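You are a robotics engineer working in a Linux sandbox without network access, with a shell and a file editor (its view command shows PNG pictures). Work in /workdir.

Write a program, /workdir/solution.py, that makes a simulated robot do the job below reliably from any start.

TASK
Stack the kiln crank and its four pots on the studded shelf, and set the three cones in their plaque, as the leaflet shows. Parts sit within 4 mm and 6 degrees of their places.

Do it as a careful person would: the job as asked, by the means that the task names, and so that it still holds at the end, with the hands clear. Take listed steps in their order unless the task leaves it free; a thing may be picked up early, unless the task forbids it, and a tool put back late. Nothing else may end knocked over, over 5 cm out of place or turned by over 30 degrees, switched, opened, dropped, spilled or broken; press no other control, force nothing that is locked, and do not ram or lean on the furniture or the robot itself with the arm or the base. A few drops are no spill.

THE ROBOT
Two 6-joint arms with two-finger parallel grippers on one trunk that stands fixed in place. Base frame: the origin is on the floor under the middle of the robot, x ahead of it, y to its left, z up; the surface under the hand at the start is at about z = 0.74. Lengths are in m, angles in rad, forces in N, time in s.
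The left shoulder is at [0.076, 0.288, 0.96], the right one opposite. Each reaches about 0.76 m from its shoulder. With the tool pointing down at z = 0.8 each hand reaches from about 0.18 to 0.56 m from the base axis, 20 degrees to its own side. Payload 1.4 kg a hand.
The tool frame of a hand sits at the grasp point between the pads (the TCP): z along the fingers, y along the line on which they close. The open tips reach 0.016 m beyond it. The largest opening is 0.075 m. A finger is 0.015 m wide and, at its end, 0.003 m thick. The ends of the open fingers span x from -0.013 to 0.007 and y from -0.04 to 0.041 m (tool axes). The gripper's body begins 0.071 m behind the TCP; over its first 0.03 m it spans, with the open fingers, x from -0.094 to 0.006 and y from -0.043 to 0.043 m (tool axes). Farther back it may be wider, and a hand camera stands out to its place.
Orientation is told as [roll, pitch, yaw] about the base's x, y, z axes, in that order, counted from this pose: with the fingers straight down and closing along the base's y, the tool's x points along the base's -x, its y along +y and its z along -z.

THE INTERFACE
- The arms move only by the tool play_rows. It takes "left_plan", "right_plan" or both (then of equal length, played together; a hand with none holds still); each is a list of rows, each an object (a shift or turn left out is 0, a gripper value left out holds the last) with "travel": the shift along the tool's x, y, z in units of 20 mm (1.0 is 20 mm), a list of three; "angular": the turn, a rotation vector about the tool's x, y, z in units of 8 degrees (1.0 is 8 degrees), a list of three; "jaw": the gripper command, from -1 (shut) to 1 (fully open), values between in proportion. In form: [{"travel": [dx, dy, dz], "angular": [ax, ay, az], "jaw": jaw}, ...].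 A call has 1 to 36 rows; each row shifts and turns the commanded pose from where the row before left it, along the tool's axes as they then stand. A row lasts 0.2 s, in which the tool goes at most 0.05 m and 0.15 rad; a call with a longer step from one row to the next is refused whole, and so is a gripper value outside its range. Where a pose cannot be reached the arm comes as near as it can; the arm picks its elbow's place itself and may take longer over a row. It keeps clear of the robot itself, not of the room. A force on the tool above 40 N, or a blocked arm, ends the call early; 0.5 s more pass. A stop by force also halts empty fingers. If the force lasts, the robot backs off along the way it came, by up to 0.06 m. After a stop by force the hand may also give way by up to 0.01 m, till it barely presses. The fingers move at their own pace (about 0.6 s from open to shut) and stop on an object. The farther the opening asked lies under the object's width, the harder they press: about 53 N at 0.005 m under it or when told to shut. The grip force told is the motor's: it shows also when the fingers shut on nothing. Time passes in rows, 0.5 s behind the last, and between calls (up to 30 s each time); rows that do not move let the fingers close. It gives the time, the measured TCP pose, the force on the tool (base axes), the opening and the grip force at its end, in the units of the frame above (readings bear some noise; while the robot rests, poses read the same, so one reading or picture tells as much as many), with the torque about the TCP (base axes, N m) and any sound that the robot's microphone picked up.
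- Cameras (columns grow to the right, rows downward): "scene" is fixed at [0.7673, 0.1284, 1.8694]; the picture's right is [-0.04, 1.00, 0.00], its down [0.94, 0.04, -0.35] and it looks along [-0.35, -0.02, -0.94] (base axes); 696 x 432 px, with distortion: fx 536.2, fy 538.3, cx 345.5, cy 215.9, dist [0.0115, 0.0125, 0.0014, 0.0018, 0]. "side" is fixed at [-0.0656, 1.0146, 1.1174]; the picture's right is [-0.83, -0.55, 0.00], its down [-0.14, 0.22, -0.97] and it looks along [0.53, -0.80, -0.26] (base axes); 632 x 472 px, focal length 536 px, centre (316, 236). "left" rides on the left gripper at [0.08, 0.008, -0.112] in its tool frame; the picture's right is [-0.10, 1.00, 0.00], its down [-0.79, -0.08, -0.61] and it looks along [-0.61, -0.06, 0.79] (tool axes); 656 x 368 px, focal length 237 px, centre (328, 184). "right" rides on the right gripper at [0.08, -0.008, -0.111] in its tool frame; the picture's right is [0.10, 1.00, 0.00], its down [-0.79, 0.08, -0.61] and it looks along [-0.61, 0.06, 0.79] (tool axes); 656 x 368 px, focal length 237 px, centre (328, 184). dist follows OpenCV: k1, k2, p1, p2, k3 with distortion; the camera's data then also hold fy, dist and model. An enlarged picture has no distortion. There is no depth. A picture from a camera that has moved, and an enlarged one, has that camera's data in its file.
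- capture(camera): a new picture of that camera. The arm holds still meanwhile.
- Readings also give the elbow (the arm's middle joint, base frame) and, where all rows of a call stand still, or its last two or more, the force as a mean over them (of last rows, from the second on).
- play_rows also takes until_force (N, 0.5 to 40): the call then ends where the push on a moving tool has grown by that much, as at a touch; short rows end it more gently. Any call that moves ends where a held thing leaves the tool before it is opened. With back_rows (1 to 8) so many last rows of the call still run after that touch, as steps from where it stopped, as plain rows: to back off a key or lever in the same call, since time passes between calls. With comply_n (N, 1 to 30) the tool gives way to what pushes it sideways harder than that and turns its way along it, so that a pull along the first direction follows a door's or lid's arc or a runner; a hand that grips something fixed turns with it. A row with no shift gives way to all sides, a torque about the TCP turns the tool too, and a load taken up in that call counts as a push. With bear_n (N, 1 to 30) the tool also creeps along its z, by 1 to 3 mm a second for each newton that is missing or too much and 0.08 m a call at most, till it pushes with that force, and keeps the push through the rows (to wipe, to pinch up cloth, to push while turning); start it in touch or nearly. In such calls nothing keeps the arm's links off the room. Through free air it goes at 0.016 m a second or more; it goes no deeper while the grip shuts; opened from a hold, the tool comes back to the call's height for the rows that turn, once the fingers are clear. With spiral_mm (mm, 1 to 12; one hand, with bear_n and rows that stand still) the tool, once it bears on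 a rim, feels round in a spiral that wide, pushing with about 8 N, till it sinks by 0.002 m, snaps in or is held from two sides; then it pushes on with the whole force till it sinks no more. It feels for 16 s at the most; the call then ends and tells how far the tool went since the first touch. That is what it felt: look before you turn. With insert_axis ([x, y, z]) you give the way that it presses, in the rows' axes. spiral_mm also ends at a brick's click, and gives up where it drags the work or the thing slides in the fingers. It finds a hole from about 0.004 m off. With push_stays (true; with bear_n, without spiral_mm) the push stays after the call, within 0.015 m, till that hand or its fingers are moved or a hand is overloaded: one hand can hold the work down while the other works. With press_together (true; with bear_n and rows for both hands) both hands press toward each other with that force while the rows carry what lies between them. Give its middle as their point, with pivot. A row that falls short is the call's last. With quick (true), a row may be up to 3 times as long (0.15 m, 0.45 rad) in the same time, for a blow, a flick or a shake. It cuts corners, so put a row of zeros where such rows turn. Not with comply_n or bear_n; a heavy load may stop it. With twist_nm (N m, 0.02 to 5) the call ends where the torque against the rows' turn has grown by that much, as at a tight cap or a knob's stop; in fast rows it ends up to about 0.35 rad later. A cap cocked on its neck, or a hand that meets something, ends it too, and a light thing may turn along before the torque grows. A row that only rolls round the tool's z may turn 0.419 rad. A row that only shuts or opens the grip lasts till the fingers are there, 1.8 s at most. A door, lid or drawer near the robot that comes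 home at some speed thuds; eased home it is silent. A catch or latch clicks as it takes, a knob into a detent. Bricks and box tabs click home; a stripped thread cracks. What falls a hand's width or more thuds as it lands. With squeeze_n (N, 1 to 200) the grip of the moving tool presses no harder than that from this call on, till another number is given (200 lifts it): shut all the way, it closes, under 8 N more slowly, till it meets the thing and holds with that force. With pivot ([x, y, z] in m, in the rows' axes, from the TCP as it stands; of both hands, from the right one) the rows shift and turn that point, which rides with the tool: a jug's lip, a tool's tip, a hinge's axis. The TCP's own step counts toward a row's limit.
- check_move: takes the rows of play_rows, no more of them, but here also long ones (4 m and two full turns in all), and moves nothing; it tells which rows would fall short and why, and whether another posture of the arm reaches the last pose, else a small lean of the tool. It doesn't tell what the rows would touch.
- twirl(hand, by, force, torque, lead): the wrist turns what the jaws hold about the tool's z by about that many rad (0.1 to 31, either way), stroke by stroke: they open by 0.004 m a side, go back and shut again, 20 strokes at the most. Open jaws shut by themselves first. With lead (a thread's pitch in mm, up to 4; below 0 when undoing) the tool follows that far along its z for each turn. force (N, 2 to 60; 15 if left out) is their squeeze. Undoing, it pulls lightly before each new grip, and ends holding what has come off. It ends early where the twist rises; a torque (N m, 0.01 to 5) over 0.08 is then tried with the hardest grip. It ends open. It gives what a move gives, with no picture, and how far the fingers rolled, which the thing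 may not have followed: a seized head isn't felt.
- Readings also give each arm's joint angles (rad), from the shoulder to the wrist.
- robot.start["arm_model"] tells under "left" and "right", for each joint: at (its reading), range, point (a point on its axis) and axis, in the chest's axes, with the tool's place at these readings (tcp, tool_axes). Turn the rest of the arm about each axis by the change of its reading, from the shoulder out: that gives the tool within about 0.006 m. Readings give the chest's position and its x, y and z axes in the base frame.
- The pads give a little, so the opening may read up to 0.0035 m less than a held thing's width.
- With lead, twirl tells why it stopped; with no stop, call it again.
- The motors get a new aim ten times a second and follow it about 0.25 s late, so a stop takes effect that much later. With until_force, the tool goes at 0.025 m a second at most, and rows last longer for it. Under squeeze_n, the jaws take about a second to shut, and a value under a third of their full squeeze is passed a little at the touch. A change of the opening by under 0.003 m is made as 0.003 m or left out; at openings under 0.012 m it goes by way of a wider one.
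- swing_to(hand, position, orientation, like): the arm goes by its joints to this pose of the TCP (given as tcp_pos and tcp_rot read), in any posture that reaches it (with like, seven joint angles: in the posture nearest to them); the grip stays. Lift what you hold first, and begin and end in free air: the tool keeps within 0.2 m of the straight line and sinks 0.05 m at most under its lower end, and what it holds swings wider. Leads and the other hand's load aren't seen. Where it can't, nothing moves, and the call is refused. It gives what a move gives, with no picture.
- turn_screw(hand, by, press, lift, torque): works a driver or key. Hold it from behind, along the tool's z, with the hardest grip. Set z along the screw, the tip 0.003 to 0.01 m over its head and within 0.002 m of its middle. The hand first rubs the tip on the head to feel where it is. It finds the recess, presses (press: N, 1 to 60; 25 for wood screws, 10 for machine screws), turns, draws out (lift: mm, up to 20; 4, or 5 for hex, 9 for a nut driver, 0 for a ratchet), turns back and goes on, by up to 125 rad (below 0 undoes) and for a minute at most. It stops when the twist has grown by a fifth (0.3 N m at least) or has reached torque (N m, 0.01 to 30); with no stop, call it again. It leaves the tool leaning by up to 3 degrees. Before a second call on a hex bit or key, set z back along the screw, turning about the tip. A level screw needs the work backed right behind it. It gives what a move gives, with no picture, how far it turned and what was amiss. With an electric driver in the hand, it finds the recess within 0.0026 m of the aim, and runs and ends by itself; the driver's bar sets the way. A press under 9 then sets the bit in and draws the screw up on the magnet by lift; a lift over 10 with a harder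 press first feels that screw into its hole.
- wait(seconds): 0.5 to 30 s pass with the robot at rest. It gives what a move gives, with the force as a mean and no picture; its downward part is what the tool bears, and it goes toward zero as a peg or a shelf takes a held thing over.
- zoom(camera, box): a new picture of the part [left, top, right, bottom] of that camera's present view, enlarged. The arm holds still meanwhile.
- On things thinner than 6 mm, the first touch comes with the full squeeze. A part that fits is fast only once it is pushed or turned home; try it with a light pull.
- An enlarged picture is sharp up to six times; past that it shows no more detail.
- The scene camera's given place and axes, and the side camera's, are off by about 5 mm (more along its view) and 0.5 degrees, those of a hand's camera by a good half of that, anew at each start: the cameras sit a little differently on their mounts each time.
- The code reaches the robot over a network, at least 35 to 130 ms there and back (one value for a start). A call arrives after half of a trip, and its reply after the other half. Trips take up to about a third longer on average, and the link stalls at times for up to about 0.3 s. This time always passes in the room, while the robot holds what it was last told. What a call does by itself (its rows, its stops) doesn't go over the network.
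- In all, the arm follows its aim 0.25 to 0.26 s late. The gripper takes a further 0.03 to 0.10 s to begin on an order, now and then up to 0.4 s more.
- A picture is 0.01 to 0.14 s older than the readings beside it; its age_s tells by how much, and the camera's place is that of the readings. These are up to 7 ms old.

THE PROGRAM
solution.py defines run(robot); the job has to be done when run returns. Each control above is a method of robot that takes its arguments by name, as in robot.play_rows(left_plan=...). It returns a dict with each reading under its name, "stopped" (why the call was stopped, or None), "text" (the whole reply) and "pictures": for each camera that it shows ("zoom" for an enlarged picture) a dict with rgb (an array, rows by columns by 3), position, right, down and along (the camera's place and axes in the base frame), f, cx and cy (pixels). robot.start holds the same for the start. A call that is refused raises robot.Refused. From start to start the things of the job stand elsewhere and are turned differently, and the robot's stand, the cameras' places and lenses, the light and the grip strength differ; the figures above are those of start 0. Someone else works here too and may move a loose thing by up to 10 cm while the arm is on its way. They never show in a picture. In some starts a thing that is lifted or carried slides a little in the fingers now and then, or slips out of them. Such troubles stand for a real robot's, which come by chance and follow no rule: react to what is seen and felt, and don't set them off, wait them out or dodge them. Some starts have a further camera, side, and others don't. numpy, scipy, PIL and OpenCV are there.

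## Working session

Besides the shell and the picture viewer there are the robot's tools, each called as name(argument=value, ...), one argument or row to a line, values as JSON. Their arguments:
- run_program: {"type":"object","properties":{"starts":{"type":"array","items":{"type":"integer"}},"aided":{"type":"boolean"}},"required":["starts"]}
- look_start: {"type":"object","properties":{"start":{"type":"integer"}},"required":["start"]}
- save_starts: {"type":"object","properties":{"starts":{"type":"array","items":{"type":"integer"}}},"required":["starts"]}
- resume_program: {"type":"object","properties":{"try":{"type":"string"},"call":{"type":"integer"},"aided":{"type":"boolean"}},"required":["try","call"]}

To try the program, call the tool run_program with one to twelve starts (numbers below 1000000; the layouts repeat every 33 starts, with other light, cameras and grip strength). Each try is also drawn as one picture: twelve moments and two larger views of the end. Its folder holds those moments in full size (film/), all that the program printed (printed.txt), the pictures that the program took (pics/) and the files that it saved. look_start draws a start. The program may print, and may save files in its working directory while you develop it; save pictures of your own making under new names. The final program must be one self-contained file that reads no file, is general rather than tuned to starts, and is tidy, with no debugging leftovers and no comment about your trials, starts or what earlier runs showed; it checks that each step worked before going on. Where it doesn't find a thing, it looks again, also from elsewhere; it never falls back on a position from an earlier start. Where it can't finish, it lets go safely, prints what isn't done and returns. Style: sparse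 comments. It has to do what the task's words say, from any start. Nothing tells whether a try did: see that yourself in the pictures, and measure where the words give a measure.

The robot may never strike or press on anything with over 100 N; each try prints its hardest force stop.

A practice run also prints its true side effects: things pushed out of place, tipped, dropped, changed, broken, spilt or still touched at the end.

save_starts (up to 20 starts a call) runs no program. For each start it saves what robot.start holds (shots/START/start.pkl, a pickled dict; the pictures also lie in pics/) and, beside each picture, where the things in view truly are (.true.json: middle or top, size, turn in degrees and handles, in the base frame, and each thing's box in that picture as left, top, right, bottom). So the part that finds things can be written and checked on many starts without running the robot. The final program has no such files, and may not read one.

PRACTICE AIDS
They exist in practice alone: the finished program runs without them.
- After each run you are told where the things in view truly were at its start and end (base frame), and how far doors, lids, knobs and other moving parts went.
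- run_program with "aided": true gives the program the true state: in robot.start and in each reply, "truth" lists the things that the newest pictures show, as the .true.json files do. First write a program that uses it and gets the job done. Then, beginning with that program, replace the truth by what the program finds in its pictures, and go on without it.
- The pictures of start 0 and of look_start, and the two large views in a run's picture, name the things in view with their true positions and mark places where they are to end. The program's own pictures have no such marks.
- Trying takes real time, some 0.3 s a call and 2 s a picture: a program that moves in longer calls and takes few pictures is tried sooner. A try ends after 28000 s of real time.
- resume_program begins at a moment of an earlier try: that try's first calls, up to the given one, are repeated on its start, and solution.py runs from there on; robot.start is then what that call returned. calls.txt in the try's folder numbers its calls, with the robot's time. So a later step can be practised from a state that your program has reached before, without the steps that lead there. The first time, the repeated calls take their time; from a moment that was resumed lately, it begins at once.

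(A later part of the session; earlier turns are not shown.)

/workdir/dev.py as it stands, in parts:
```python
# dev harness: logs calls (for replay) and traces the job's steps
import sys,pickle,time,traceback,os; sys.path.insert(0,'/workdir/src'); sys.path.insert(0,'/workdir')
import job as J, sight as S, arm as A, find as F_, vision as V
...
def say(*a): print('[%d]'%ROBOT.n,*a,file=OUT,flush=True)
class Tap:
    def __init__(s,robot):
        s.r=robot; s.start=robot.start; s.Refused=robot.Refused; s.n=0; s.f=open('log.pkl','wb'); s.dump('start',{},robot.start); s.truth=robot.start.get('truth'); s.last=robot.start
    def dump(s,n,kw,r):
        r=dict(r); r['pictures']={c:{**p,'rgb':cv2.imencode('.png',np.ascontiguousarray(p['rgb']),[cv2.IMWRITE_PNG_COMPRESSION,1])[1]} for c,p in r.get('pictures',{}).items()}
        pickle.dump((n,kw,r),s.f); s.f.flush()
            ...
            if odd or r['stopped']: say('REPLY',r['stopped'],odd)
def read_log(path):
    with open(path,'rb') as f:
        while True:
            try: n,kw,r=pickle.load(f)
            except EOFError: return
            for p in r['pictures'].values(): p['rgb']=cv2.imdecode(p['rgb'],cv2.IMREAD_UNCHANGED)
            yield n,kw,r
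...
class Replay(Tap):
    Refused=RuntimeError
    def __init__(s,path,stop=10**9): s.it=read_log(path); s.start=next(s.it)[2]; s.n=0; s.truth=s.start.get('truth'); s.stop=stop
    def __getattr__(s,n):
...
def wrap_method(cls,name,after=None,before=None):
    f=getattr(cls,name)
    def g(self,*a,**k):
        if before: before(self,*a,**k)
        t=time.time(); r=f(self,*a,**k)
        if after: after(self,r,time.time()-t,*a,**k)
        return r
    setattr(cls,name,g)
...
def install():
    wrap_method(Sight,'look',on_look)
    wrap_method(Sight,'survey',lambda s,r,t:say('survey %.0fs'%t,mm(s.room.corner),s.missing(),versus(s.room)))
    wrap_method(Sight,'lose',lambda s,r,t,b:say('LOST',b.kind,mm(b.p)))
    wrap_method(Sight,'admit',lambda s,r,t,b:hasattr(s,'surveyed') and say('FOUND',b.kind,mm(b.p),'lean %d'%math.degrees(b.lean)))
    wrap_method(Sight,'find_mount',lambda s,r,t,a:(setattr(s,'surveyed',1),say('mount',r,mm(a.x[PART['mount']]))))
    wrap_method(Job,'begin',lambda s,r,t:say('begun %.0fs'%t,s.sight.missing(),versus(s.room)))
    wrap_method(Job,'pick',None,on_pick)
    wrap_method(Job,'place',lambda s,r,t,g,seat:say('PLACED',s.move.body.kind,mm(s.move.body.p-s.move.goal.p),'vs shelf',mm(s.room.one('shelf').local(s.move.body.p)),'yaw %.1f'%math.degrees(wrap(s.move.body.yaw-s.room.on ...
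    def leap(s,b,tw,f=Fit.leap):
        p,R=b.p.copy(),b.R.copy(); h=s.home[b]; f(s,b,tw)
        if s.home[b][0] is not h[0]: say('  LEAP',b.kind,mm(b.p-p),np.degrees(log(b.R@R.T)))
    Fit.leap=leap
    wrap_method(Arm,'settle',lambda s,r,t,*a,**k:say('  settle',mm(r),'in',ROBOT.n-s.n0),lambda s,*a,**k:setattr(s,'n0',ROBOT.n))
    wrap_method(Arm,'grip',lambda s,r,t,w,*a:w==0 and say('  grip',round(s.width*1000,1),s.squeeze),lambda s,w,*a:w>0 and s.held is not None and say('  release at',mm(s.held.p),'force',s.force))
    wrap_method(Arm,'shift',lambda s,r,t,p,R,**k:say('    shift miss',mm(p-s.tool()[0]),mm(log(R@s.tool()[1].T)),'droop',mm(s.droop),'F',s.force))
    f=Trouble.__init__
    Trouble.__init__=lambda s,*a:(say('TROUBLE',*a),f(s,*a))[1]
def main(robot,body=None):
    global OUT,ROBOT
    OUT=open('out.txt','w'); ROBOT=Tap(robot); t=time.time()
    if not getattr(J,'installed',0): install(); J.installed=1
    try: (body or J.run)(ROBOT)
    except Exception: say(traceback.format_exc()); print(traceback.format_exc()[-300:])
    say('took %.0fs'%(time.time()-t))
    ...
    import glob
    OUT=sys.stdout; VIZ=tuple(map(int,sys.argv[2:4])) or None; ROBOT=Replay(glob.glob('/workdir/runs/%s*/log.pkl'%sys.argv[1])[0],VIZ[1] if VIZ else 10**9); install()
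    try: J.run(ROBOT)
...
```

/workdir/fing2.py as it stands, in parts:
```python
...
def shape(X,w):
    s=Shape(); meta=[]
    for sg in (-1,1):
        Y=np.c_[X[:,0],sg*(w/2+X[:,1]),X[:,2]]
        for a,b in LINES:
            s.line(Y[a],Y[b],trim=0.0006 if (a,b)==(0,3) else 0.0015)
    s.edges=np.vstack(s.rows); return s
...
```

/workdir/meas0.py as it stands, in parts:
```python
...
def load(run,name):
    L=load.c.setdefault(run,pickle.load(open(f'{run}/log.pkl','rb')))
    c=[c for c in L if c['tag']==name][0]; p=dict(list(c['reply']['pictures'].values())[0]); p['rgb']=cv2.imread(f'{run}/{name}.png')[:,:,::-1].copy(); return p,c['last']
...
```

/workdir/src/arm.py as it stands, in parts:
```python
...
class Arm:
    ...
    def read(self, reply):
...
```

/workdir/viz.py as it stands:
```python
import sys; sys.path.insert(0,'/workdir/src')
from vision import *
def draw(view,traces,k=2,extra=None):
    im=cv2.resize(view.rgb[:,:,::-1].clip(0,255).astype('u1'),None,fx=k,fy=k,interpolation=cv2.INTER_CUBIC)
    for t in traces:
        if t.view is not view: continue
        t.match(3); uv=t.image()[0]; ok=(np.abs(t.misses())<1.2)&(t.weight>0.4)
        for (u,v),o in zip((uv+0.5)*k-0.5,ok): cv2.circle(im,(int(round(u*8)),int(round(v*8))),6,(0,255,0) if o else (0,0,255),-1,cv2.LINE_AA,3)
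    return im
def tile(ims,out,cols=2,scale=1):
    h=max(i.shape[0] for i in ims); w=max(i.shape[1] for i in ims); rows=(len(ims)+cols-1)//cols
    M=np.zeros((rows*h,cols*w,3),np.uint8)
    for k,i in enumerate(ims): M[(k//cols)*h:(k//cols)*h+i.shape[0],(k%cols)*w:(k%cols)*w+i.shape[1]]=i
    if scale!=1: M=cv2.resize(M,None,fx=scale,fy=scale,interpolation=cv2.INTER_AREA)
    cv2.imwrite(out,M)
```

```bash
cd /workdir; for d in runs/01[2-4]*; do echo == $d; grep -E "PLACED|TROUBLE|LOST|FOUND|LEAP|REPLY|FAILED|SUSPECT|took|begun|survey|Error" $d/out.txt | cut -c1-150; done
```

```text
== runs/012_start0
[10] survey 24s [ 282. -386.] {} vs truth 16/16 shift [4.  3.9] turn 0.1 rms 0.5 max 0.8
[27] begun 96s {} vs truth 16/16 shift [4. 4.] turn 0.1 rms 0.4 max 0.6
[55] PLACED blue [0.5 1.3 0. ] vs shelf [-0.6  0.5 16. ] yaw -0.0 t=140
[87] PLACED tall [ 0.4 -0.9  0. ] vs shelf [ 0.4 73.2 16. ] yaw -0.0 t=198
[116] PLACED tall [ 1.  -0.2  0. ] vs shelf [-62.8 -35.8  16. ] yaw 0.0 t=244
[146] PLACED tall [-0.3  0.1  0. ] vs shelf [ 62.3 -36.   16. ] yaw -0.0 t=298
[175] PLACED setter [ 0.6 -0.2  0. ] vs shelf [-0.2  1.2 86. ] yaw -0.5 t=355
[208] PLACED pink [0.5 0.7 0. ] vs shelf [-1.1  1.5 98. ] yaw 0.0 t=406
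[234] PLACED short [-0.4  0.1  0. ] vs shelf [-0.4 73.  98. ] yaw -0.0 t=449
[260] PLACED short [ 1.2 -0.4  0. ] vs shelf [-62.6 -34.3  98. ] yaw -0.0 t=500
[286] PLACED short [0.4 0.1 0. ] vs shelf [ 62.7 -34.7  98. ] yaw 0.0 t=550
[302]   LEAP setter [ 0.8  0.2 -1.8] [-0.7 -4.9 -0.5]
[313] PLACED setter [-0.2  0.1  0. ] vs shelf [  0.5   0.9 138. ] yaw -0.1 t=598
[349] PLACED green [ 2.8 -0.7  0. ] vs shelf [  0.7   3.4 150. ] yaw -0.0 t=658
[361]   LEAP green [ 2.5 -0.2 -1.3] [ 0.1 -0.  -0. ]
[376] PLACED green [-0.7  1.3  0. ] vs shelf [ -1.1   0.1 150. ] yaw -0.0 t=708
[389]   LEAP short [ 3.  -0.2  0.5] [-0.1 -1.4 -0. ]
[403] PLACED short [-1.   0.9  0. ] vs shelf [ -2.7  71.2 150. ] yaw -0.0 t=757
[415]   LEAP short [ 3.  -1.8 -9.4] [-1.  -1.9 -0. ]
[430] PLACED short [ 1.  -0.6  0. ] vs shelf [-62.6 -34.2 150. ] yaw 0.0 t=810
[444]   LEAP short [ 4.7  0.2 -1. ] [-0.1  0.4  0. ]
[458] PLACED short [0.4 0.2 0. ] vs shelf [ 61.2 -35.  150. ] yaw -0.0 t=861
[487] PLACED setter [-0.6 -0.3  0. ] vs shelf [  1.    2.2 190. ] yaw 0.5 t=920
[516] PLACED yellow [1.5 0.5 0. ] vs shelf [ -0.1   2.6 202. ] yaw -0.0 t=960
[528]   LEAP rack [-0. -0.  0.] [  -0.   -0. -180.]
[542] PLACED plaque [-0.2  0.1  0. ] vs shelf [-275.1 -217.4    0. ] yaw -81.2 t=1000
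[571] PLACED plaque [-0.2 -1.2  0. ] vs shelf [  -0.7 -103.9   16. ] yaw -0.0 t=1051
[575]   LEAP rack [ 0.1 -0.1  0. ] [  0.   0. 180.]
[584]   LEAP red [-0.9 -5.3 -2.6] [-17.8   2.4   0.1]
[587]   LEAP red [1.  4.4 5.7] [11.  -1.9 -0.1]
[588] TROUBLE the red has slid in the fingers
[618]   LEAP red [-3.4 -1.4  2.5] [-4.5  9.3 -0.4]
[619]   look l [-0.  -0.3  0.2  1.3  0.2 -0.6] 0.65/2294  red [-0.1 -0.  -0.3 -0.2  0.6 -0.5] 0.68/225 SUSPECT [('plaque', '0.21/586')] 4s
[619] TROUBLE the plaque is not where it was
[622]   look l [-0.4  0.3  0.2 -0.6  0.2  0.4] 0.79/1150  red [-0.   0.1 -0.1  1.   0.2  0.2] 0.82/63 SUSPECT [('plaque', '0.17/74')] 3s
[622] LOST plaque [459.5 146.  756. ]
[622] FOUND plaque [714.9 211.5 756. ] lean 0
[624]   LEAP red [-0.7 -4.5 -2.4] [-6.9  0.7  0.2]
[625] TROUBLE the red has slid in the fingers
[640] PLACED red [-142.9 -271.6  -21. ] vs shelf [ 247.7 -234.7    0. ] yaw -1.6 t=1209
[640] TROUBLE no arm can bring the plaque to its place
[642] TROUBLE no arm can bring the plaque to its place
[644] TROUBLE no arm can bring the plaque to its place
[646] TROUBLE no arm can bring the plaque to its place
[647] TROUBLE no arm can bring the plaque to its place
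[648] TROUBLE no arm can bring the plaque to its place
[650] took 1228s
== runs/012_start1
[11] survey 25s [ 232. -446.] {'pink': 1, 'blue': 1} vs truth 13/16 shift [ 3.  -4.5] turn -0.3 rms 0.5 max 0.7
[15] FOUND pink [ 547.8 -264.9  740. ] lean 0
[24]   look r [ 10.4 -13.7   4.4 -18.8  27.5  69.5] 0.77/1440  SUSPECT [('green', '0.10/162')] 3s
[26]   look r [-1.3  0.5 -0.1  6.4 -3.1  0.7] 0.82/936  SUSPECT [('green', '0.22/116')] 2s
[28]   look r [ 1.3 -1.7  0.4 -6.2 -4.4  0.1] 0.97/1105  SUSPECT [('green', '0.00/0')] 2s
[28] begun 97s {'blue': 1} vs truth 14/16 shift [ 3.3 -4.5] turn -0.4 rms 0.7 max 1.0
[29]   look r [ 0.1  0.  -0.  -0.1 -0.1  0.1] 0.96/1103  SUSPECT [('green', '0.00/0')] 2s
[38] LOST green [ 519.7 -390.1  740. ]
[38] FOUND green [ 523.4 -393.2  740. ] lean 0
[38] FOUND blue [579.7 360.7 778.9] lean 90
[38] TROUBLE no arm can bring the blue to its place
[40] TROUBLE no arm can bring the blue to its place
[41] TROUBLE no arm can bring the blue to its place
[42] TROUBLE no arm can bring the blue to its place
[43] TROUBLE no arm can bring the blue to its place
[44] TROUBLE no arm can bring the blue to its place
[45] TROUBLE no arm can bring the blue to its place
[46] TROUBLE no arm can bring the blue to its place
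[47] TROUBLE no arm can bring the blue to its place
[48] took 146s
== runs/012_start2
[11] survey 30s [ 326. -492.] {} vs truth 16/16 shift [-0.8 -3.2] turn -0.6 rms 0.8 max 1.6
[28] begun 96s {} vs truth 16/16 shift [-0.8 -3.1] turn -0.6 rms 0.8 max 1.6
[31]   look FAILED right
[33]   look FAILED right
[33] TROUBLE the right camera does not show what was expected
[38]   look FAILED right
[40]   look FAILED right
[40] TROUBLE the right camera does not show what was expected
[45]   look FAILED right
[47]   look FAILED right
[47] TROUBLE the right camera does not show what was expected
[52]   look FAILED right
[54]   look FAILED right
[54] TROUBLE the right camera does not show what was expected
[60]   look FAILED right
[62]   look FAILED right
[62] TROUBLE the right camera does not show what was expected
[68]   look FAILED right
[70]   look FAILED right
[70] TROUBLE the right camera does not show what was expected
[75]   look FAILED right
[77]   look FAILED right
[77] TROUBLE the right camera does not show what was expected
[82]   look FAILED right
[84]   look FAILED right
[84] TROUBLE the right camera does not show what was expected
[89]   look FAILED right
[91]   look FAILED right
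[91] TROUBLE the right camera does not show what was expected
[93] took 186s
```

```bash
cd /workdir && grep -v "shift miss" runs/012_start0/out.txt | awk -F'[][]' '($2>=380 && $2<=392)||($2>=408&&$2<=422)||($2>=438&&$2<=450)||($2>=517&&$2<=642)' | cut -c1-170
cat > pics.py <<'E'
# pics.py RUN out cols scale n1 n2 ...: montage of the logged pictures of these calls
import sys,glob; from dev import read_log; import cv2,numpy as np
from viz import tile
run,out,cols,scale=sys.argv[1:5]; want=list(map(int,sys.argv[5:])); ims={}
for i,(n,kw,r) in enumerate(read_log(glob.glob('runs/%s*/log.pkl'%run)[0],want)):
    if i in want and n!='start':
        for p in r['pictures'].values():
            im=np.ascontiguousarray(p['rgb'][:,:,2::-1]); cv2.putText(im,str(i),(4,18),0,0.6,(0,255,255),2); ims[i]=im
    if i>=max(want): break
tile([ims[i] for i in want if i in ims],out,int(cols),float(scale))
E
python - <<'E'
def sub(path,a,b):
    s=open(path).read(); assert s.count(a)==1,(path,a,s.count(a)); open(path,'w').write(s.replace(a,b))
sub('/workdir/dev.py','''def read_log(path):
    with open(path,'rb') as f:
        while True:
''','''def read_log(path,want=None):
    with open(path,'rb') as f:
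        for i in range(10**6):
''')
sub('/workdir/dev.py',"for p in r['pictures'].values(): p['rgb']=cv2.imdecode","for p in r['pictures'].values() if want is None or i in want else (): p['rgb']=cv2.imdecode")
E
```

```text
[380]   look l [ 0.4 -0.3 -0.  -0.7  0.3 -0.1] 0.86/1238  short [-0.4 -0.3  0.   0.   0.   0. ] 0.86/490  3s
[381]   settle [0.5 0.5 0.4] in 0
[384]   look l [ 0.1  0.   0.2 -0.6  0.1  0.6] 0.80/1124  short [-0.7 -0.1  0.   0.   0.   0. ] 0.88/442  3s
[386]   settle [ 0.   0.5 -0.1] in 2
[387]   grip 23.8 31.5
[389]   LEAP short [ 3.  -0.2  0.5] [-0.1 -1.4 -0. ]
[390]   look l [ 0.   0.1 -0.4 -0.1  0.4  0.2] 0.86/922  short [ 0.1 -0.2 -0.1 -0.6 11.  -0.3] 0.90/268  4s
[408]   settle [-0.9  0.7 -1.9] in 0
[411]   look l [ 0.1  0.   0.3 -0.2 -0.1  0. ] 0.91/441  short [-0.7 -0.1  0.   0.   0.   0. ] 0.91/441  2s
[412]   settle [0.3 0.4 0.7] in 1
[413]   grip 23.8 26.3
[415]   LEAP short [ 3.  -1.8 -9.4] [-1.  -1.9 -0. ]
[416]   look l [0. 0. 0. 0. 0. 0.] 0.92/354  short [-1.3  0.7 -0.3 21.3 33.5  0.1] 0.92/354  3s
[419]   look l [ 0.1 -0.   0.2 -0.4  0.5 -0.3] 0.80/1797  short [-0.3 -0.  -0.1  3.4 19.4 -0.2] 0.92/322  6s
[422]   look l [-0.3  0.7  0.4  0.1 -0.3  0. ] 0.80/1898  short [-0.2  0.1 -0.1  1.8  7.1 -0. ] 0.88/380  5s
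[440]   look r [-0.1  0.6  0.5 -0.1  0.2  0.9] 0.85/906  short [-0.5  0.3  0.   0.   0.   0. ] 0.85/472  2s
[441]   settle [-0.  -0.3  0.3] in 1
[442]   grip 23.8 26.4
[444]   LEAP short [ 4.7  0.2 -1. ] [-0.1  0.4  0. ]
[445]   look r [-0.2  0.3 -0.  -1.   0.7  1.3] 0.83/805  short [-2.   0.2  0.4 -0.2  1.1  0.5] 0.83/314  3s
[448]   look r [ 0.2 -0.8 -0.4 -0.2  0.5 -0.1] 0.86/2258  short [-0.4 -0.5  0.1  0.5  1.8 -0.9] 0.82/253  4s
[520]   look l [-1.  -0.5 -0.7 -1.4  0.8 -0.6] 0.94/1029  plaque [-0.5  0.6  0.   0.   0.   5.7] 0.96/787  3s
[521]   settle [-0.1  0.4 -0.1] in 0
[524]   look l [ 0.  -0.2  0.1 -0.4 -0.3  0. ] 0.94/854  plaque [-0.  -0.3  0.   0.   0.  -2. ] 0.94/697  3s
[525]   settle [0.5 0.7 0.2] in 1
[526]   grip 29.5 26.8
[528]   LEAP rack [-0. -0.  0.] [  -0.   -0. -180.]
[529]   look l [-0.3  0.3 -0.1  0.3  0.3 -0.2] 0.87/958  plaque [ 0.2  0.1 -0.1  4.6 -6.9 -1.1] 0.91/596  2s
[532]   look l [-0.5 -0.   0.1 -0.2  0.2 -0.1] 0.87/1129  plaque [ 0.1 -0.1 -0.1 -0.8  4.3 -0.7] 0.92/533  3s
[535]   look l [ 0.3 -0.   0.   1.   0.6  0.6] 0.85/1078  plaque [ 0.1  0.   0.   0.2  0.4 -0.2] 0.93/574  3s
[536]   settle [0.5 0.1 0. ] in 1
[538]   release at [357.  426.8 740.1] force [-1.1  0.2  3.4]
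[542]   look l [ 0.1  0.  -0.2  0.1 -0.2 -0.6] 0.89/1272  plaque [-2.5 -1.   0.   0.   0.  -4.9] 0.97/687  3s
[542] PLACED plaque [-0.2  0.1  0. ] vs shelf [-275.1 -217.4    0. ] yaw -81.2 t=1000
[542] PICK plaque left [356.8 426.6 740. ] -> [459.1 146.5 756. ] tilt 30 pt [-14.   0.   9.] cost 1.2+5.2
[546]   look l [-0.2  0.  -0.8  0.1 -0.9 -0.6] 0.93/852  plaque [-1.   0.4  0.   0.   0.   0.6] 0.97/637  2s
[547]   settle [-0.1  1.   0.4] in 0
[550]   look l [ 0.  -0.1 -0.1 -0.4 -0.9 -0.2] 0.91/794  plaque [ 0.  -0.   0.   0.   0.  -0.3] 0.95/676  2s
[551]   settle [0.7 0.8 1.2] in 1
[552]   grip 29.9 26.9
[555]   look l [ 0.   0.1 -0.1  0.2 -0.1 -0.2] 0.88/748  plaque [ 1.  -0.   0.5 -1.4  5.7  5.1] 0.94/555  3s
[558]   look l [-0.4 -0.1  0.3  0.5 -1.9  0.6] 0.82/2044  plaque [ 0.  -0.2 -0.1 -4.9  0.7  0.9] 0.89/559  5s
[561]   look l [-0.3 -1.  -0.3  0.1  1.5 -0.9] 0.77/1827  plaque [0.1 0.1 0.3 0.2 0.1 0.3] 0.82/560  3s
[565]   settle [ 0.1 -0.2 -0.8] in 4
[567]   release at [459.4 145.1 755.8] force [-1.1  0.   1.7]
[571]   look l [-0.7 -0.1  0.1 -0.3 -3.3 -0.2] 0.84/2489  plaque [-0.8  0.2  0.   0.   0.   3.9] 0.85/766  4s
[571] PLACED plaque [-0.2 -1.2  0. ] vs shelf [  -0.7 -103.9   16. ] yaw -0.0 t=1051
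[571] PICK red left [322.6 -53.3 745. ] -> [462.1 173.2 761. ] tilt 35 pt [ 0.  -1.5 42. ] cost 0.8+0.2
[575]   LEAP rack [ 0.1 -0.1  0. ] [  0.   0. 180.]
[576]   look l [-0.1  0.5 -0.2  0.1  0.1  0.3] 0.85/891  red [  0.3  -0.1   0.    0.    0.  -69.7] 0.88/279  2s
[577]   settle [-0.5 -0.1  0.5] in 0
[580]   look l [-0.7 -0.1 -0.  -0.3  0.5 -0. ] 0.86/1140  red [  0.5   0.    0.    0.    0.  -51.1] 0.79/275  2s
[581]   settle [ 0.8 -0.1 -0.3] in 1
[582]   grip 8.3 22.6
[584]   LEAP red [-0.9 -5.3 -2.6] [-17.8   2.4   0.1]
[585]   look l [ 0.3  0.5 -0.3  0.3 -0.2  0.2] 0.74/603  red [-0.2  1.3 -0.1 20.6 -3.1  3.8] 0.64/289  2s
[587]   LEAP red [1.  4.4 5.7] [11.  -1.9 -0.1]
[588]   look l [-0.3  0.2  0.1  0.2  0.1  0.1] 0.78/330  red [  0.6   1.   -0.1   9.  -12.5   0.3] 0.69/231  2s
[588] TROUBLE the red has slid in the fingers
[594]   look l [-1.1 -0.4 -0.   2.  -0.8 -0.8] 0.81/2414  red [-1.  -0.3  0.9 -5.7 22.3  3.7] 0.67/216  5s
[597]   look l [-0.4 -0.2 -0.8  1.6  2.5  0.4] 0.80/2298  red [-0.  -0.   0.1  0.2  1.7  1.1] 0.68/236  4s
[600]   settle [0.9 0.3 0.3] in 3
[605]   look l [-0.1  0.   0.5  0.3  0.4 -0. ] 0.69/2332  red [ 0.3 -0.   0.3 -0.1 -0.7  0.5] 0.72/232  5s
[607]   settle [-0.8  0.5  0.1] in 2
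[612]   look l [ 0.4 -0.1  1.1  0.6 -0.   2.1] 0.83/2308  red [-0.  -0.1 -0.1 -1.1  0.6  0. ] 0.77/234  5s
[614]   settle [-0.1  0.2  0. ] in 2
[618]   LEAP red [-3.4 -1.4  2.5] [-4.5  9.3 -0.4]
[619]   look l [-0.  -0.3  0.2  1.3  0.2 -0.6] 0.65/2294  red [-0.1 -0.  -0.3 -0.2  0.6 -0.5] 0.68/225 SUSPECT [('plaque', '0.21/586')] 4s
[619] TROUBLE the plaque is not where it was
[622]   look l [-0.4  0.3  0.2 -0.6  0.2  0.4] 0.79/1150  red [-0.   0.1 -0.1  1.   0.2  0.2] 0.82/63 SUSPECT [('plaque', '0.17/74')] 3s
[622] LOST plaque [459.5 146.  756. ]
[622] FOUND plaque [714.9 211.5 756. ] lean 0
[624]   LEAP red [-0.7 -4.5 -2.4] [-6.9  0.7  0.2]
[625]   look l [-0.4 -0.   0.2 -0.3  0.2 -0. ] 0.87/615  red [-0.8 -0.6 -0.8 -8.4 10.2 -5.7] 0.75/196  2s
[625] TROUBLE the red has slid in the fingers
[630]   look l [ 0.3  0.4 -0.   0.1 -0.2  0. ] 0.89/380  red [-0.1 -0.5 -0.4 -2.3  1.9 -4.8] 0.82/204  2s
[633]   look l [ 0.1  0.3 -0.   0.1 -0.1  0. ] 0.90/459  red [-0.1 -0.2 -0.1 -1.5  0.8 -1.5] 0.86/233  3s
[634]   settle [ 0.5 -0.7  0.8] in 1
[636]   release at [319.2 -98.5 740.9] force [0.7 0.  3.4]
[640]   look l [ 0.1  0.2 -0.1  0.  -0.1 -0. ] 0.85/604  red [ 1.2 -1.7  0.   0.   0.  -8.8] 0.79/425  2s
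[640] PLACED red [-142.9 -271.6  -21. ] vs shelf [ 247.7 -234.7    0. ] yaw -1.6 t=1209
[640] TROUBLE no arm can bring the plaque to its place
[642] TROUBLE no arm can bring the plaque to its place
```

```bash
cd /workdir && python pics.py 012_start0 tmp/a.png 3 1 411 416 580 585 588 597 605 612 619; grep -A30 "^\[594\]" runs/012_start0/out.txt | cut -c1-150
```

```text
[594]   look l [-1.1 -0.4 -0.   2.  -0.8 -0.8] 0.81/2414  red [-1.  -0.3  0.9 -5.7 22.3  3.7] 0.67/216  5s
[595]     shift miss [-0.1  0.6  0. ] [ 1.4 -4.9  1.3] droop [ -4.6  -4.3  13.3 -13.8   1.1   3.9] F [ 1.6 -2.9 -0.8]
[597]   look l [-0.4 -0.2 -0.8  1.6  2.5  0.4] 0.80/2298  red [-0.  -0.   0.1  0.2  1.7  1.1] 0.68/236  4s
[598]     shift miss [ 0.9  0.3 -0.2] [ 1.9 -0.1 -1. ] droop [ -3.5  -2.9  11.4 -13.5   1.6   2.6] F [-1.   0.3  2.1]
[599]     shift miss [-0.9  1.   0. ] [ 1.  -1.   0.1] droop [ -3.4  -5.   15.  -15.8   2.1   2. ] F [-1.5  0.4  1.3]
[600]     shift miss [0.9 0.2 0.3] [ 1.1 -0.1  0.5] droop [ -2.8  -3.7  12.7 -14.1   2.5   1.6] F [ 1.8 -0.7 -1. ]
[600]   settle [0.9 0.3 0.3] in 3
[601]     shift miss [ -6.1   1.6 -12. ] [ 5.4 32.3  0. ] droop [ -2.8  -3.7  12.7 -14.1   2.5   1.6] F [0.  0.1 4.4]
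[602]     shift miss [ -8.    2.3 -13.6] [ 8.  40.9  1. ] droop [ -5.4  -0.1  11.  -18.1  -1.1   4.3] F [-2.3  0.4  6.9]
[603]     shift miss [ 0.1  0.2 -1.2] [-2.3  5.7  1.2] droop [ -1.3  -0.9  10.6 -12.5   0.3   1.8] F [-2.1  1.9 -0.8]
[605]   look l [-0.1  0.   0.5  0.3  0.4 -0. ] 0.69/2332  red [ 0.3 -0.   0.3 -0.1 -0.7  0.5] 0.72/232  5s
[606]     shift miss [-1.5  1.2 -0.6] [3.1 8.5 2.4] droop [-1.2 -0.5  9.6 -7.1  0.4  2.5] F [ 0.3 -0.6 -0.6]
[607]     shift miss [-0.7  0.3  0.1] [3.2 3.3 0.8] droop [-2.8 -0.3  8.7 -4.5  1.5  2.7] F [-2.3  0.5  0.5]
[607]   settle [-0.8  0.5  0.1] in 2
[608]     shift miss [-0.1  0.1 -2.3] [2.1 1.2 1.2] droop [-2.8 -0.3  8.7 -4.5  1.5  2.7] F [0.4 0.1 2. ]
[609]     shift miss [-0.3  0.2 -4.1] [3.  3.6 2.6] droop [ -5.4  -0.1  11.  -18.1  -1.1   4.3] F [-0.2 -0.2  4.8]
[610]     shift miss [ 0.7 -0.2 -0.6] [-2.6 -5.9  1.9] droop [ -2.1  -0.1  11.3 -10.1   1.7   3.6] F [-3.8  2.6 -0.6]
[612]   look l [ 0.4 -0.1  1.1  0.6 -0.   2.1] 0.83/2308  red [-0.  -0.1 -0.1 -1.1  0.6  0. ] 0.77/234  5s
[613]     shift miss [ 1.1  0.6 -0.4] [ 0.5 -5.7  1.2] droop [ -3.5  -0.2  12.7 -14.2   3.6   3.2] F [-0.6 -1.   0.3]
[614]     shift miss [0.  0.2 0. ] [-1.8  2.1  3.3] droop [ -2.5   0.3  11.5 -12.3   2.1   4.6] F [0.7 0.  0. ]
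[614]   settle [-0.1  0.2  0. ] in 2
[615]     shift miss [-2.3  1.2 -3.1] [ 3.5 13.9  1. ] droop [ -2.5   0.3  11.5 -12.3   2.1   4.6] F [-3.7  0.5  7. ]
[616]     shift miss [-2.5  0.9 -5.5] [ 3.6 14.5  1.7] droop [ -5.4  -0.1  11.  -18.1  -1.1   4.3] F [-0.6  0.7  2.2]
[617]     shift miss [ 1.  -1.4 -1.5] [-0.8  2.9  1.3] droop [ -3.5   5.3   7.  -10.6   1.8   6.4] F [-2.7  0.5 -0.1]
[618]   LEAP red [-3.4 -1.4  2.5] [-4.5  9.3 -0.4]
[619]   look l [-0.  -0.3  0.2  1.3  0.2 -0.6] 0.65/2294  red [-0.1 -0.  -0.3 -0.2  0.6 -0.5] 0.68/225 SUSPECT [('plaque', '0.21/586')] 4s
[619] TROUBLE the plaque is not where it was
[621]     shift miss [-1.7  1.1  1.8] [-1.  -3.4  0.5] droop [ -3.4  -0.6  12.2 -11.6   1.9   6.2] F [ 0.1 -0.5  0.2]
[622]   look l [-0.4  0.3  0.2 -0.6  0.2  0.4] 0.79/1150  red [-0.   0.1 -0.1  1.   0.2  0.2] 0.82/63 SUSPECT [('plaque', '0.17/74')] 3s
[622] LOST plaque [459.5 146.  756. ]
[622] FOUND plaque [714.9 211.5 756. ] lean 0
```

View /workdir/tmp/a.png

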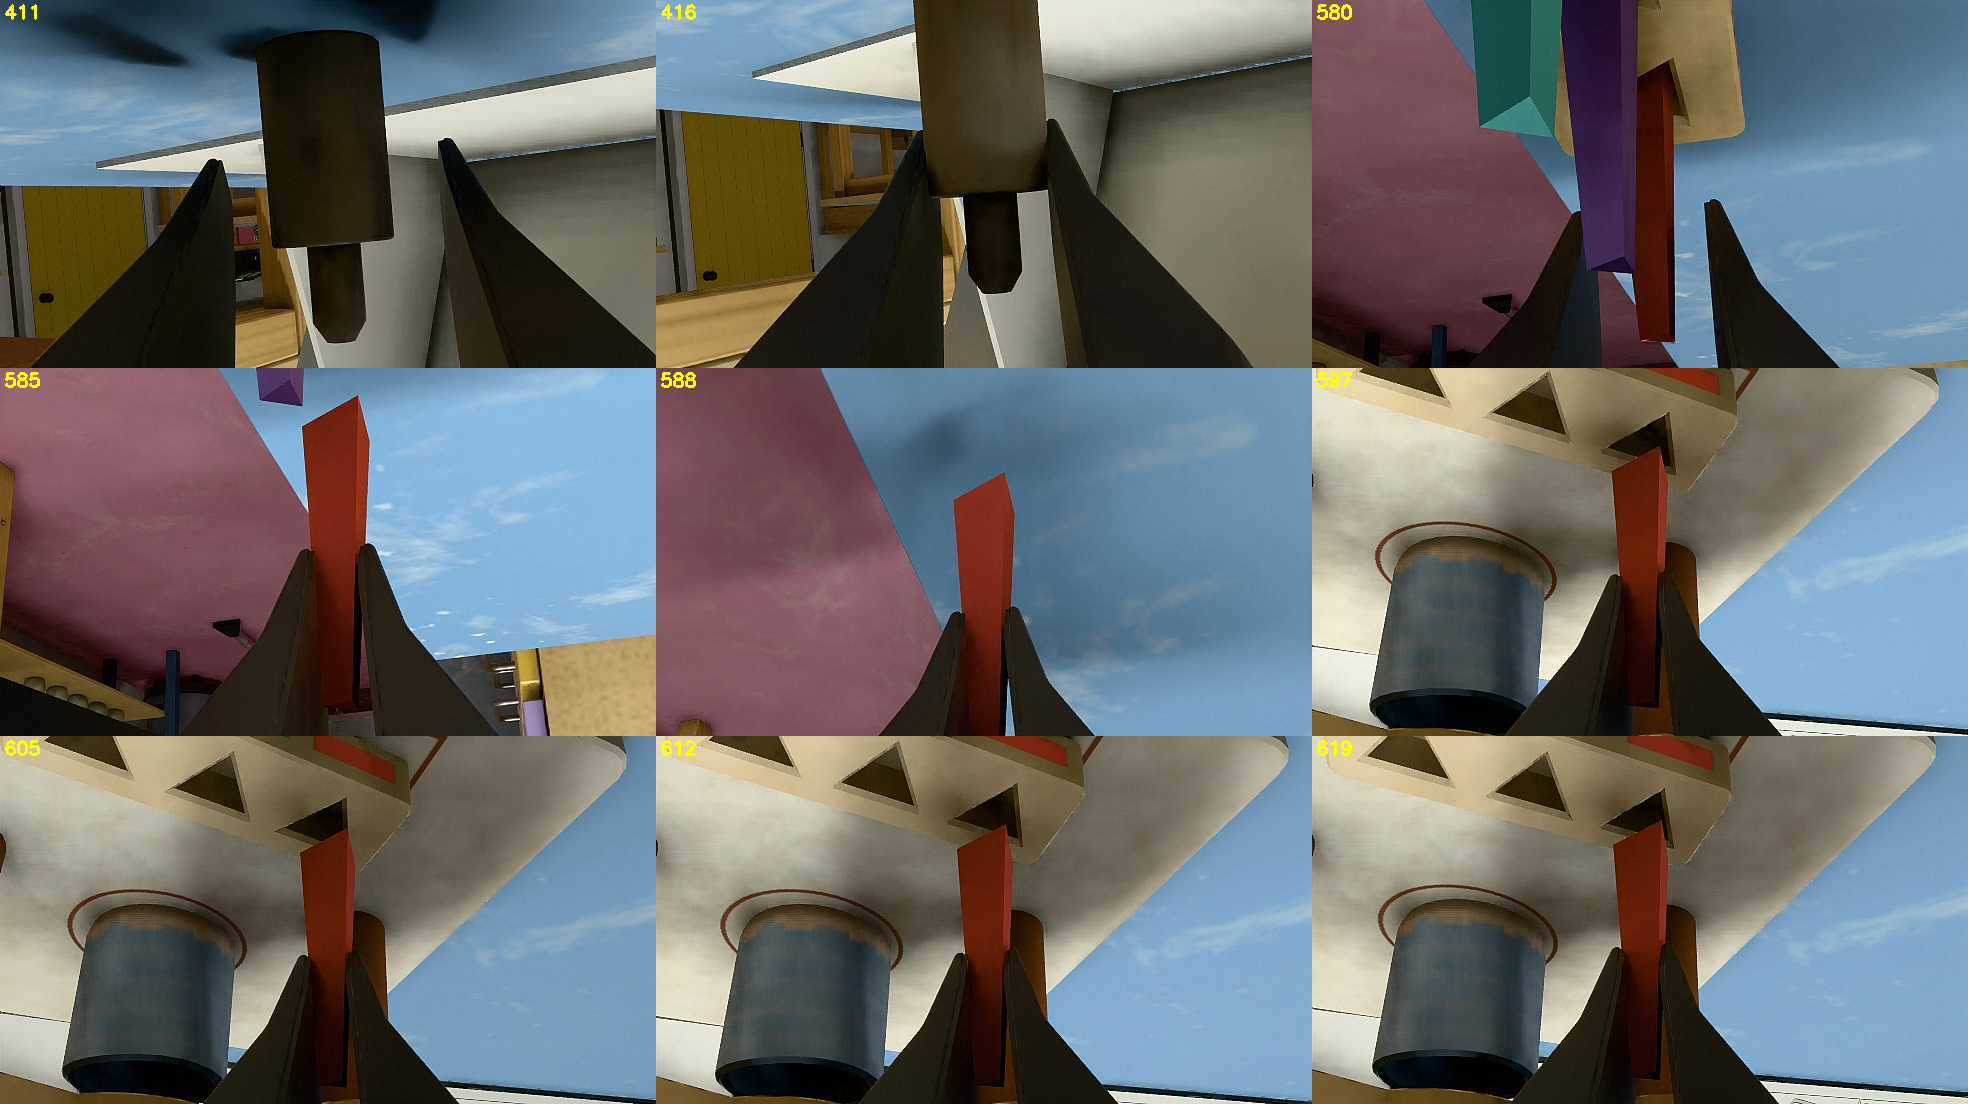

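```bash
cd /workdir && cat fit8.py | head -60; python - <<'E'
s=open('/workdir/dev.py').read()
a=s.index('def main(robot')
s=s[:a]+'''class P(pickle.Pickler):
    def persistent_id(s,o):
        if isinstance(o,Tap): return 'robot'
        if isinstance(o,Shape):
            for k,v in SHAPES.items():
                if v is o: return k
class U(pickle.Unpickler):
    def persistent_load(s,k): return ROBOT if k=='robot' else SHAPES[k]
SNAPDIR='.'
def snap(job):
    os.makedirs(SNAPDIR+'/snap',exist_ok=True)
    with open(SNAPDIR+'/snap/%04d.pkl'%ROBOT.n,'wb') as f: P(f).dump(job)
def run_dir(run): return glob.glob('/workdir/runs/%s*'%run)[0]
def load_snap(run,n):
    """the last snapshot at or before call n"""
    fs=[f for f in sorted(glob.glob(run_dir(run)+'/snap/*.pkl')) if int(f[-8:-4])<=n]
    if not fs: return None,0
    return U(open(fs[-1],'rb')).load(),int(fs[-1][-8:-4])
def resumed(job):
    def run(robot):
        J.Job=lambda r:job; job.begin=lambda:job.__dict__.pop('begin'); 
        J.run(robot)
    return run
def main(robot,body=None,resume=None):
    global OUT,ROBOT,T0
    OUT=open('out.txt','w'); ROBOT=Tap(robot); T0=time.time()
    if not getattr(J,'installed',0): install(); J.installed=1
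    if resume:
        job,n=load_snap(*resume); assert n==resume[1],n; body=resumed(job); open('base.txt','w').write('%s %d'%resume)
    try: (body or J.run)(ROBOT)
    except Exception: say(traceback.format_exc()); print(traceback.format_exc()[-300:])
    say('took %.0fs'%(time.time()-T0))
def replay(run,first=0,last=10**9,viz=False,save=False):
    global OUT,VIZ,ROBOT,SNAPDIR
    OUT=sys.stdout; VIZ=(first,last) if viz else None; d=run_dir(run); SNAPDIR=d if save else '/tmp'
    ROBOT=Replay(d+'/log.pkl',last,first)
    if not getattr(J,'installed',0): install(); J.installed=1
    job,n=load_snap(run,first) if first or os.path.exists(d+'/base.txt') else (None,0)
    while ROBOT.n<n: ROBOT.n+=1; next(ROBOT.it)
    try: (resumed(job) if job else J.run)(ROBOT)
    except (End,Trouble): pass
    return job
if __name__=='__main__':
    a=sys.argv[1:]; flags=[x for x in a if x[0]=='-']; a=[x for x in a if x[0]!='-']
    import dev; dev.replay(a[0],*map(int,a[1:]),viz='-v' in flags,save='-s' in flags)
'''
s=s.replace("import sys,pickle,time,traceback,os;","import sys,pickle,time,traceback,os,glob;")
s=s.replace("def __init__(s,path,stop=10**9): s.it=read_log(path);","def __init__(s,path,stop=10**9,first=0): s.it=read_log(path,range(max(first-60,0),10**6));")
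s=s.replace("if want is None or i in want else","if want is None or i in want or i==0 else")
s=s.replace("    wrap_method(Job,'pick',None,on_pick)","    wrap_method(Job,'pick',None,on_pick); wrap_method(Job,'review',None,snap)")
open('/workdir/dev.py','w').write(s)
E
time python dev.py 012_start0 -s > tmp/a.txt 2>&1; tail -3 tmp/a.txt; ls runs/012_start0/snap | tr '\n' ' '
```

```text
from meas0 import *
from viz import *
from scipy.optimize import least_squares
from scipy.spatial import cKDTree
def numfit(views,make,x0,names,reaches=(8,6,4,3,2),prior=None,blockers=(),gap=3):
    """make(x)->list of bodies; numeric edge fit"""
    x=np.array(x0,float); prior=np.full(len(x),0.003) if prior is None else np.array(prior)
    for reach in reaches:
        B=make(x); P=[make(x+d) for d in np.diag(prior*0.02)]; H=np.diag(1/prior**2); g=-(x-x0)/prior**2*0.2; T=[]
        for v in views:
            for i,b in enumerate(B):
                t=Trace(v,b,B+list(blockers),gap)
                if not len(t.pts): continue
                T.append(t); t.match(reach); r=t.misses(); sl,_=t.slopes(b.p); w=t.weight/(1+(r/(0.4*reach))**2)**2; W=b.at(t.pts); J=[]
                for Bp,d in zip(P,prior*0.02):
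                    c=Bp[i]; rows=c.shape.contours(c.local(v.eye.p)); pts=c.at(rows[:,:3]); pts[:,2]=np.maximum(pts[:,2],TABLE+PAINT); k=cKDTree(pts).query(W)[1]; tan=rows[k,3:6]@c.R.T
                    dp=pts[k]-W; dp-=tan*((dp*tan).sum(1)/(tan**2).sum(1))[:,None]; dp[np.linalg.norm(dp,axis=1)>0.0003]=0; J.append((dp*sl[:,:3]).sum(1)/d)
                J=np.array(J).T; H+=J.T@(w[:,None]*J); g+=J.T@(w*r)
        x=x+np.linalg.solve(H,g)
    print({n:(round(a*1000,2),round(s*1000,2)) for n,a,s in zip(names,x.tolist(),np.sqrt(np.diag(np.linalg.inv(H))).tolist())})
    B=make(x); return x,[draw(v,[Trace(v,b,B,gap) for b in B],1) for v in views]
def view(RUN,n):
    S=pickle.load(open(RUN+'/states.pkl','rb')); return View(load(RUN,n)[0],Eye(*S[n]['eye']))
if __name__=='__main__':
    RUN='runs/008_start0'; ims=[]
    M,_,_=pickle.load(open('tmp/map0.pkl','rb')); K={k:(p,R) for k,p,R in M}
    def holder(hx,hy,top,pitch,s0,s1,ch,shift):
        s=Shape(); s.slab(hx,hy,top,0.003)
        for k in(-1,0,1):
            s.outline(polygon(s0,3,-math.pi/2,(k*pitch,shift)),top); s.outline(polygon(s1,3,-math.pi/2,(k*pitch,shift)),top-ch)
        s.done(); s.solids=[]; s.prism(oblong(hx,hy),0,top-ch-0.0003); return s
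    for n,kind,d in (('plaque0','plaque',[0.045,0.015,0.0153,0.028,0.0112,0.009,0.001,0.002]),('plaque1','plaque',[0.045,0.015,0.0153,0.028,0.0112,0.009,0.001,0.002])):
        v=view(RUN,n); p,R=K[kind]; b=Body(kind,holder(*d),p,R); Fit([v],[b],{},spread_of(0.001,0.001,0.002,0.002)).settle((6,4,3,2))
        x,im=numfit([v],lambda x:[Body(kind,holder(*d[:3],*x),p,R)],d[3:],'pitch s0 s1 ch shift'.split(),(3,3,2,2),prior=[0.001,0.001,0.001,0.0002,0.001]); ims+=im
    p,R=K['rack']; rack=Body('rack',make_holder(0.055,0.02,0.0156,0.036,0.0119,0.002),p,R); V=[view(RUN,n) for n in('cones0','cones1')]
    for v in V: Fit([v],[rack],{},spread_of(0.0007,0.0007,0.002,0.002)).settle((6,4,3,2))
    x,im=numfit(V,lambda x:[Body('cone',make_cone(*x[:3]),rack.at([k*0.036+x[4+k],x[7+k]+0.002,0.0156]),R) for k in(-1,0,1)],[0.05,0.0075,0.0035,0,0,0,0,0,0],'h foot tip x x x y y y'.split(),(14,12,10,8,6,4,3,2),prior=[0.005,0.002,0.002]+[0.0005]*6); ims+=im
    def bowl(h,r,m,sq,rim,inner): return make_bowl(h,r,m,sq,rim,inner)
    p,R=K['yellow']; x,im=numfit([view(RUN,'yellow')],lambda x:[Body('y',bowl(*x[:6]),p+[x[6],x[7],0])],[0.0405,0.0276,0.021,1,0.021,0.019,0,0],'h r m sq rim inner x y'.split(),(12,10,8,6,4,3,2),prior=[0.002,0.002,0.002,0.1,0.002,0.002,0.001,0.001]); ims+=im
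    tile(ims,'tmp/m1.png')
Setback: no arm can bring the plaque to its place
[648] TROUBLE no arm can bring the plaque to its place
Setback: no arm can bring the plaque to its place
0027.pkl 0040.pkl 0055.pkl 0071.pkl 0087.pkl 0103.pkl 0116.pkl 0133.pkl 0146.pkl 0162.pkl 0175.pkl 0190.pkl 0208.pkl 0221.pkl 0234.pkl 0247.pkl 0260.pkl 0273.pkl 0286.pkl 0300.pkl 0313.pkl 0327.pkl 0349.pkl 0362.pkl 0376.pkl 0390.pkl 0403.pkl 0416.pkl 0430.pkl 0445.pkl 0458.pkl 0475.pkl 0487.pkl 0503.pkl 0516.pkl 0529.pkl 0542.pkl 0555.pkl 0571.pkl 0585.pkl 0590.pkl 0621.pkl 0627.pkl 0640.pkl 0642.pkl 0644.pkl 0646.pkl 0647.pkl 0648.pkl 
real	2m55.730s
user	4m2.985s
sys	0m8.613s
```

```bash
cd /workdir && python dev.py 012_start0 571 598 -v > tmp/a.txt 2>&1; python - <<'E'
import cv2,numpy as np
ims=[cv2.imread('/workdir/tmp/v%d.png'%n) for n in (576,580,585,588,594,597)]
ims=[i[:,i.shape[1]//2:][:,200:800] for i in ims]
cv2.imwrite('/workdir/tmp/a.png',np.vstack([np.hstack(ims[:3]),np.hstack(ims[3:])]))
E
```

```text
[ WARN:0@0.016] global loadsave.cpp:275 findDecoder imread_('/workdir/tmp/v576.png'): can't open/read file: check file path/integrity
[ WARN:0@0.016] global loadsave.cpp:275 findDecoder imread_('/workdir/tmp/v580.png'): can't open/read file: check file path/integrity
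[ WARN:0@0.016] global loadsave.cpp:275 findDecoder imread_('/workdir/tmp/v585.png'): can't open/read file: check file path/integrity
[ WARN:0@0.016] global loadsave.cpp:275 findDecoder imread_('/workdir/tmp/v588.png'): can't open/read file: check file path/integrity
[ WARN:0@0.016] global loadsave.cpp:275 findDecoder imread_('/workdir/tmp/v594.png'): can't open/read file: check file path/integrity
[ WARN:0@0.016] global loadsave.cpp:275 findDecoder imread_('/workdir/tmp/v597.png'): can't open/read file: check file path/integrity
Traceback (most recent call last):
  File "<stdin>", line 3, in <module>
AttributeError: 'NoneType' object has no attribute 'shape'
```

View /workdir/tmp/a.png

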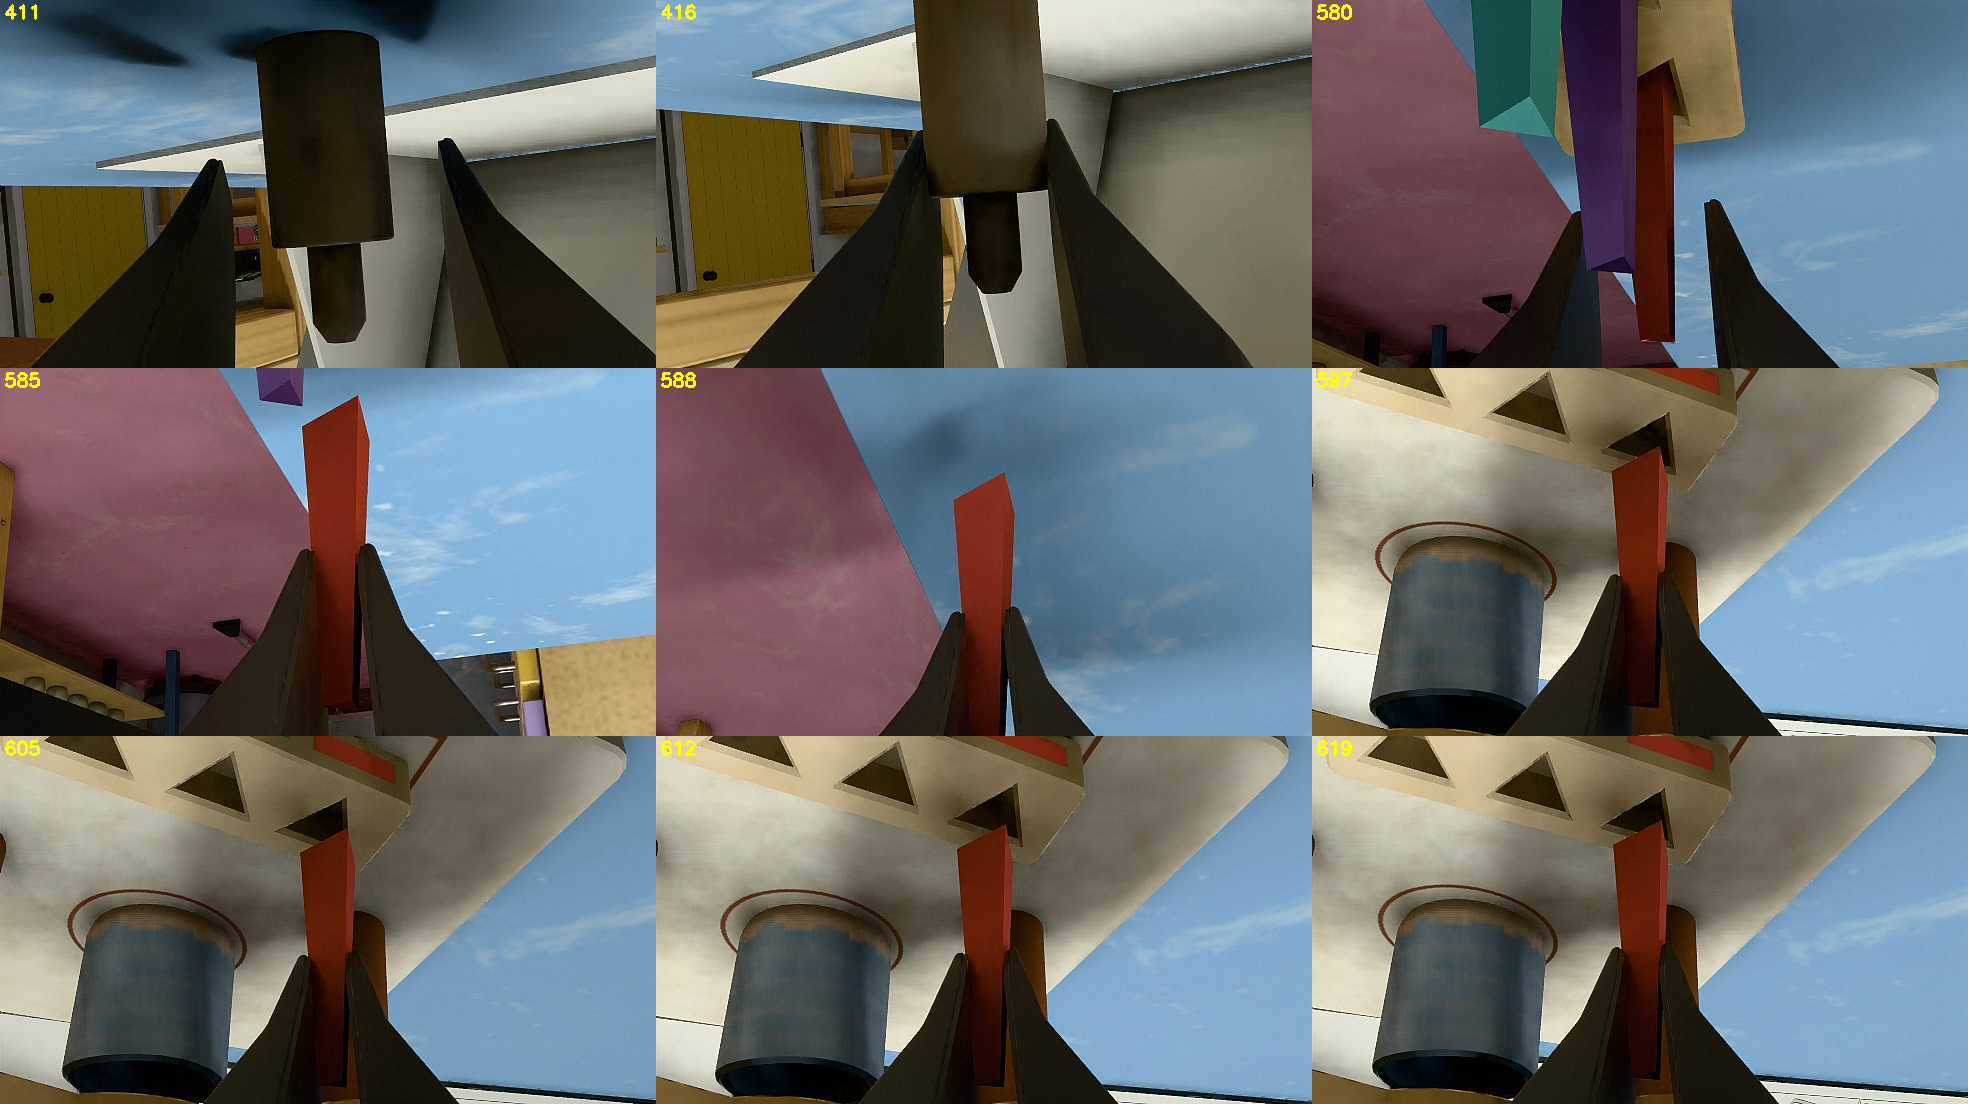

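```bash
cd /workdir && tail -8 tmp/a.txt
```

```text
    ~~~~~~~~~~^^
  File "/workdir/dev.py", line 44, in g
    if before: before(self,*a,**k)
               ~~~~~~^^^^^^^^^^^^^
  File "/workdir/dev.py", line 100, in snap
    with open(SNAPDIR+'/snap/%04d.pkl'%ROBOT.n,'wb') as f: P(f).dump(job)
                                                           ~~~~~~~~~^^^^^
_pickle.PicklingError: Can't pickle <class 'job.Job'>: it's not the same object as job.Job
```

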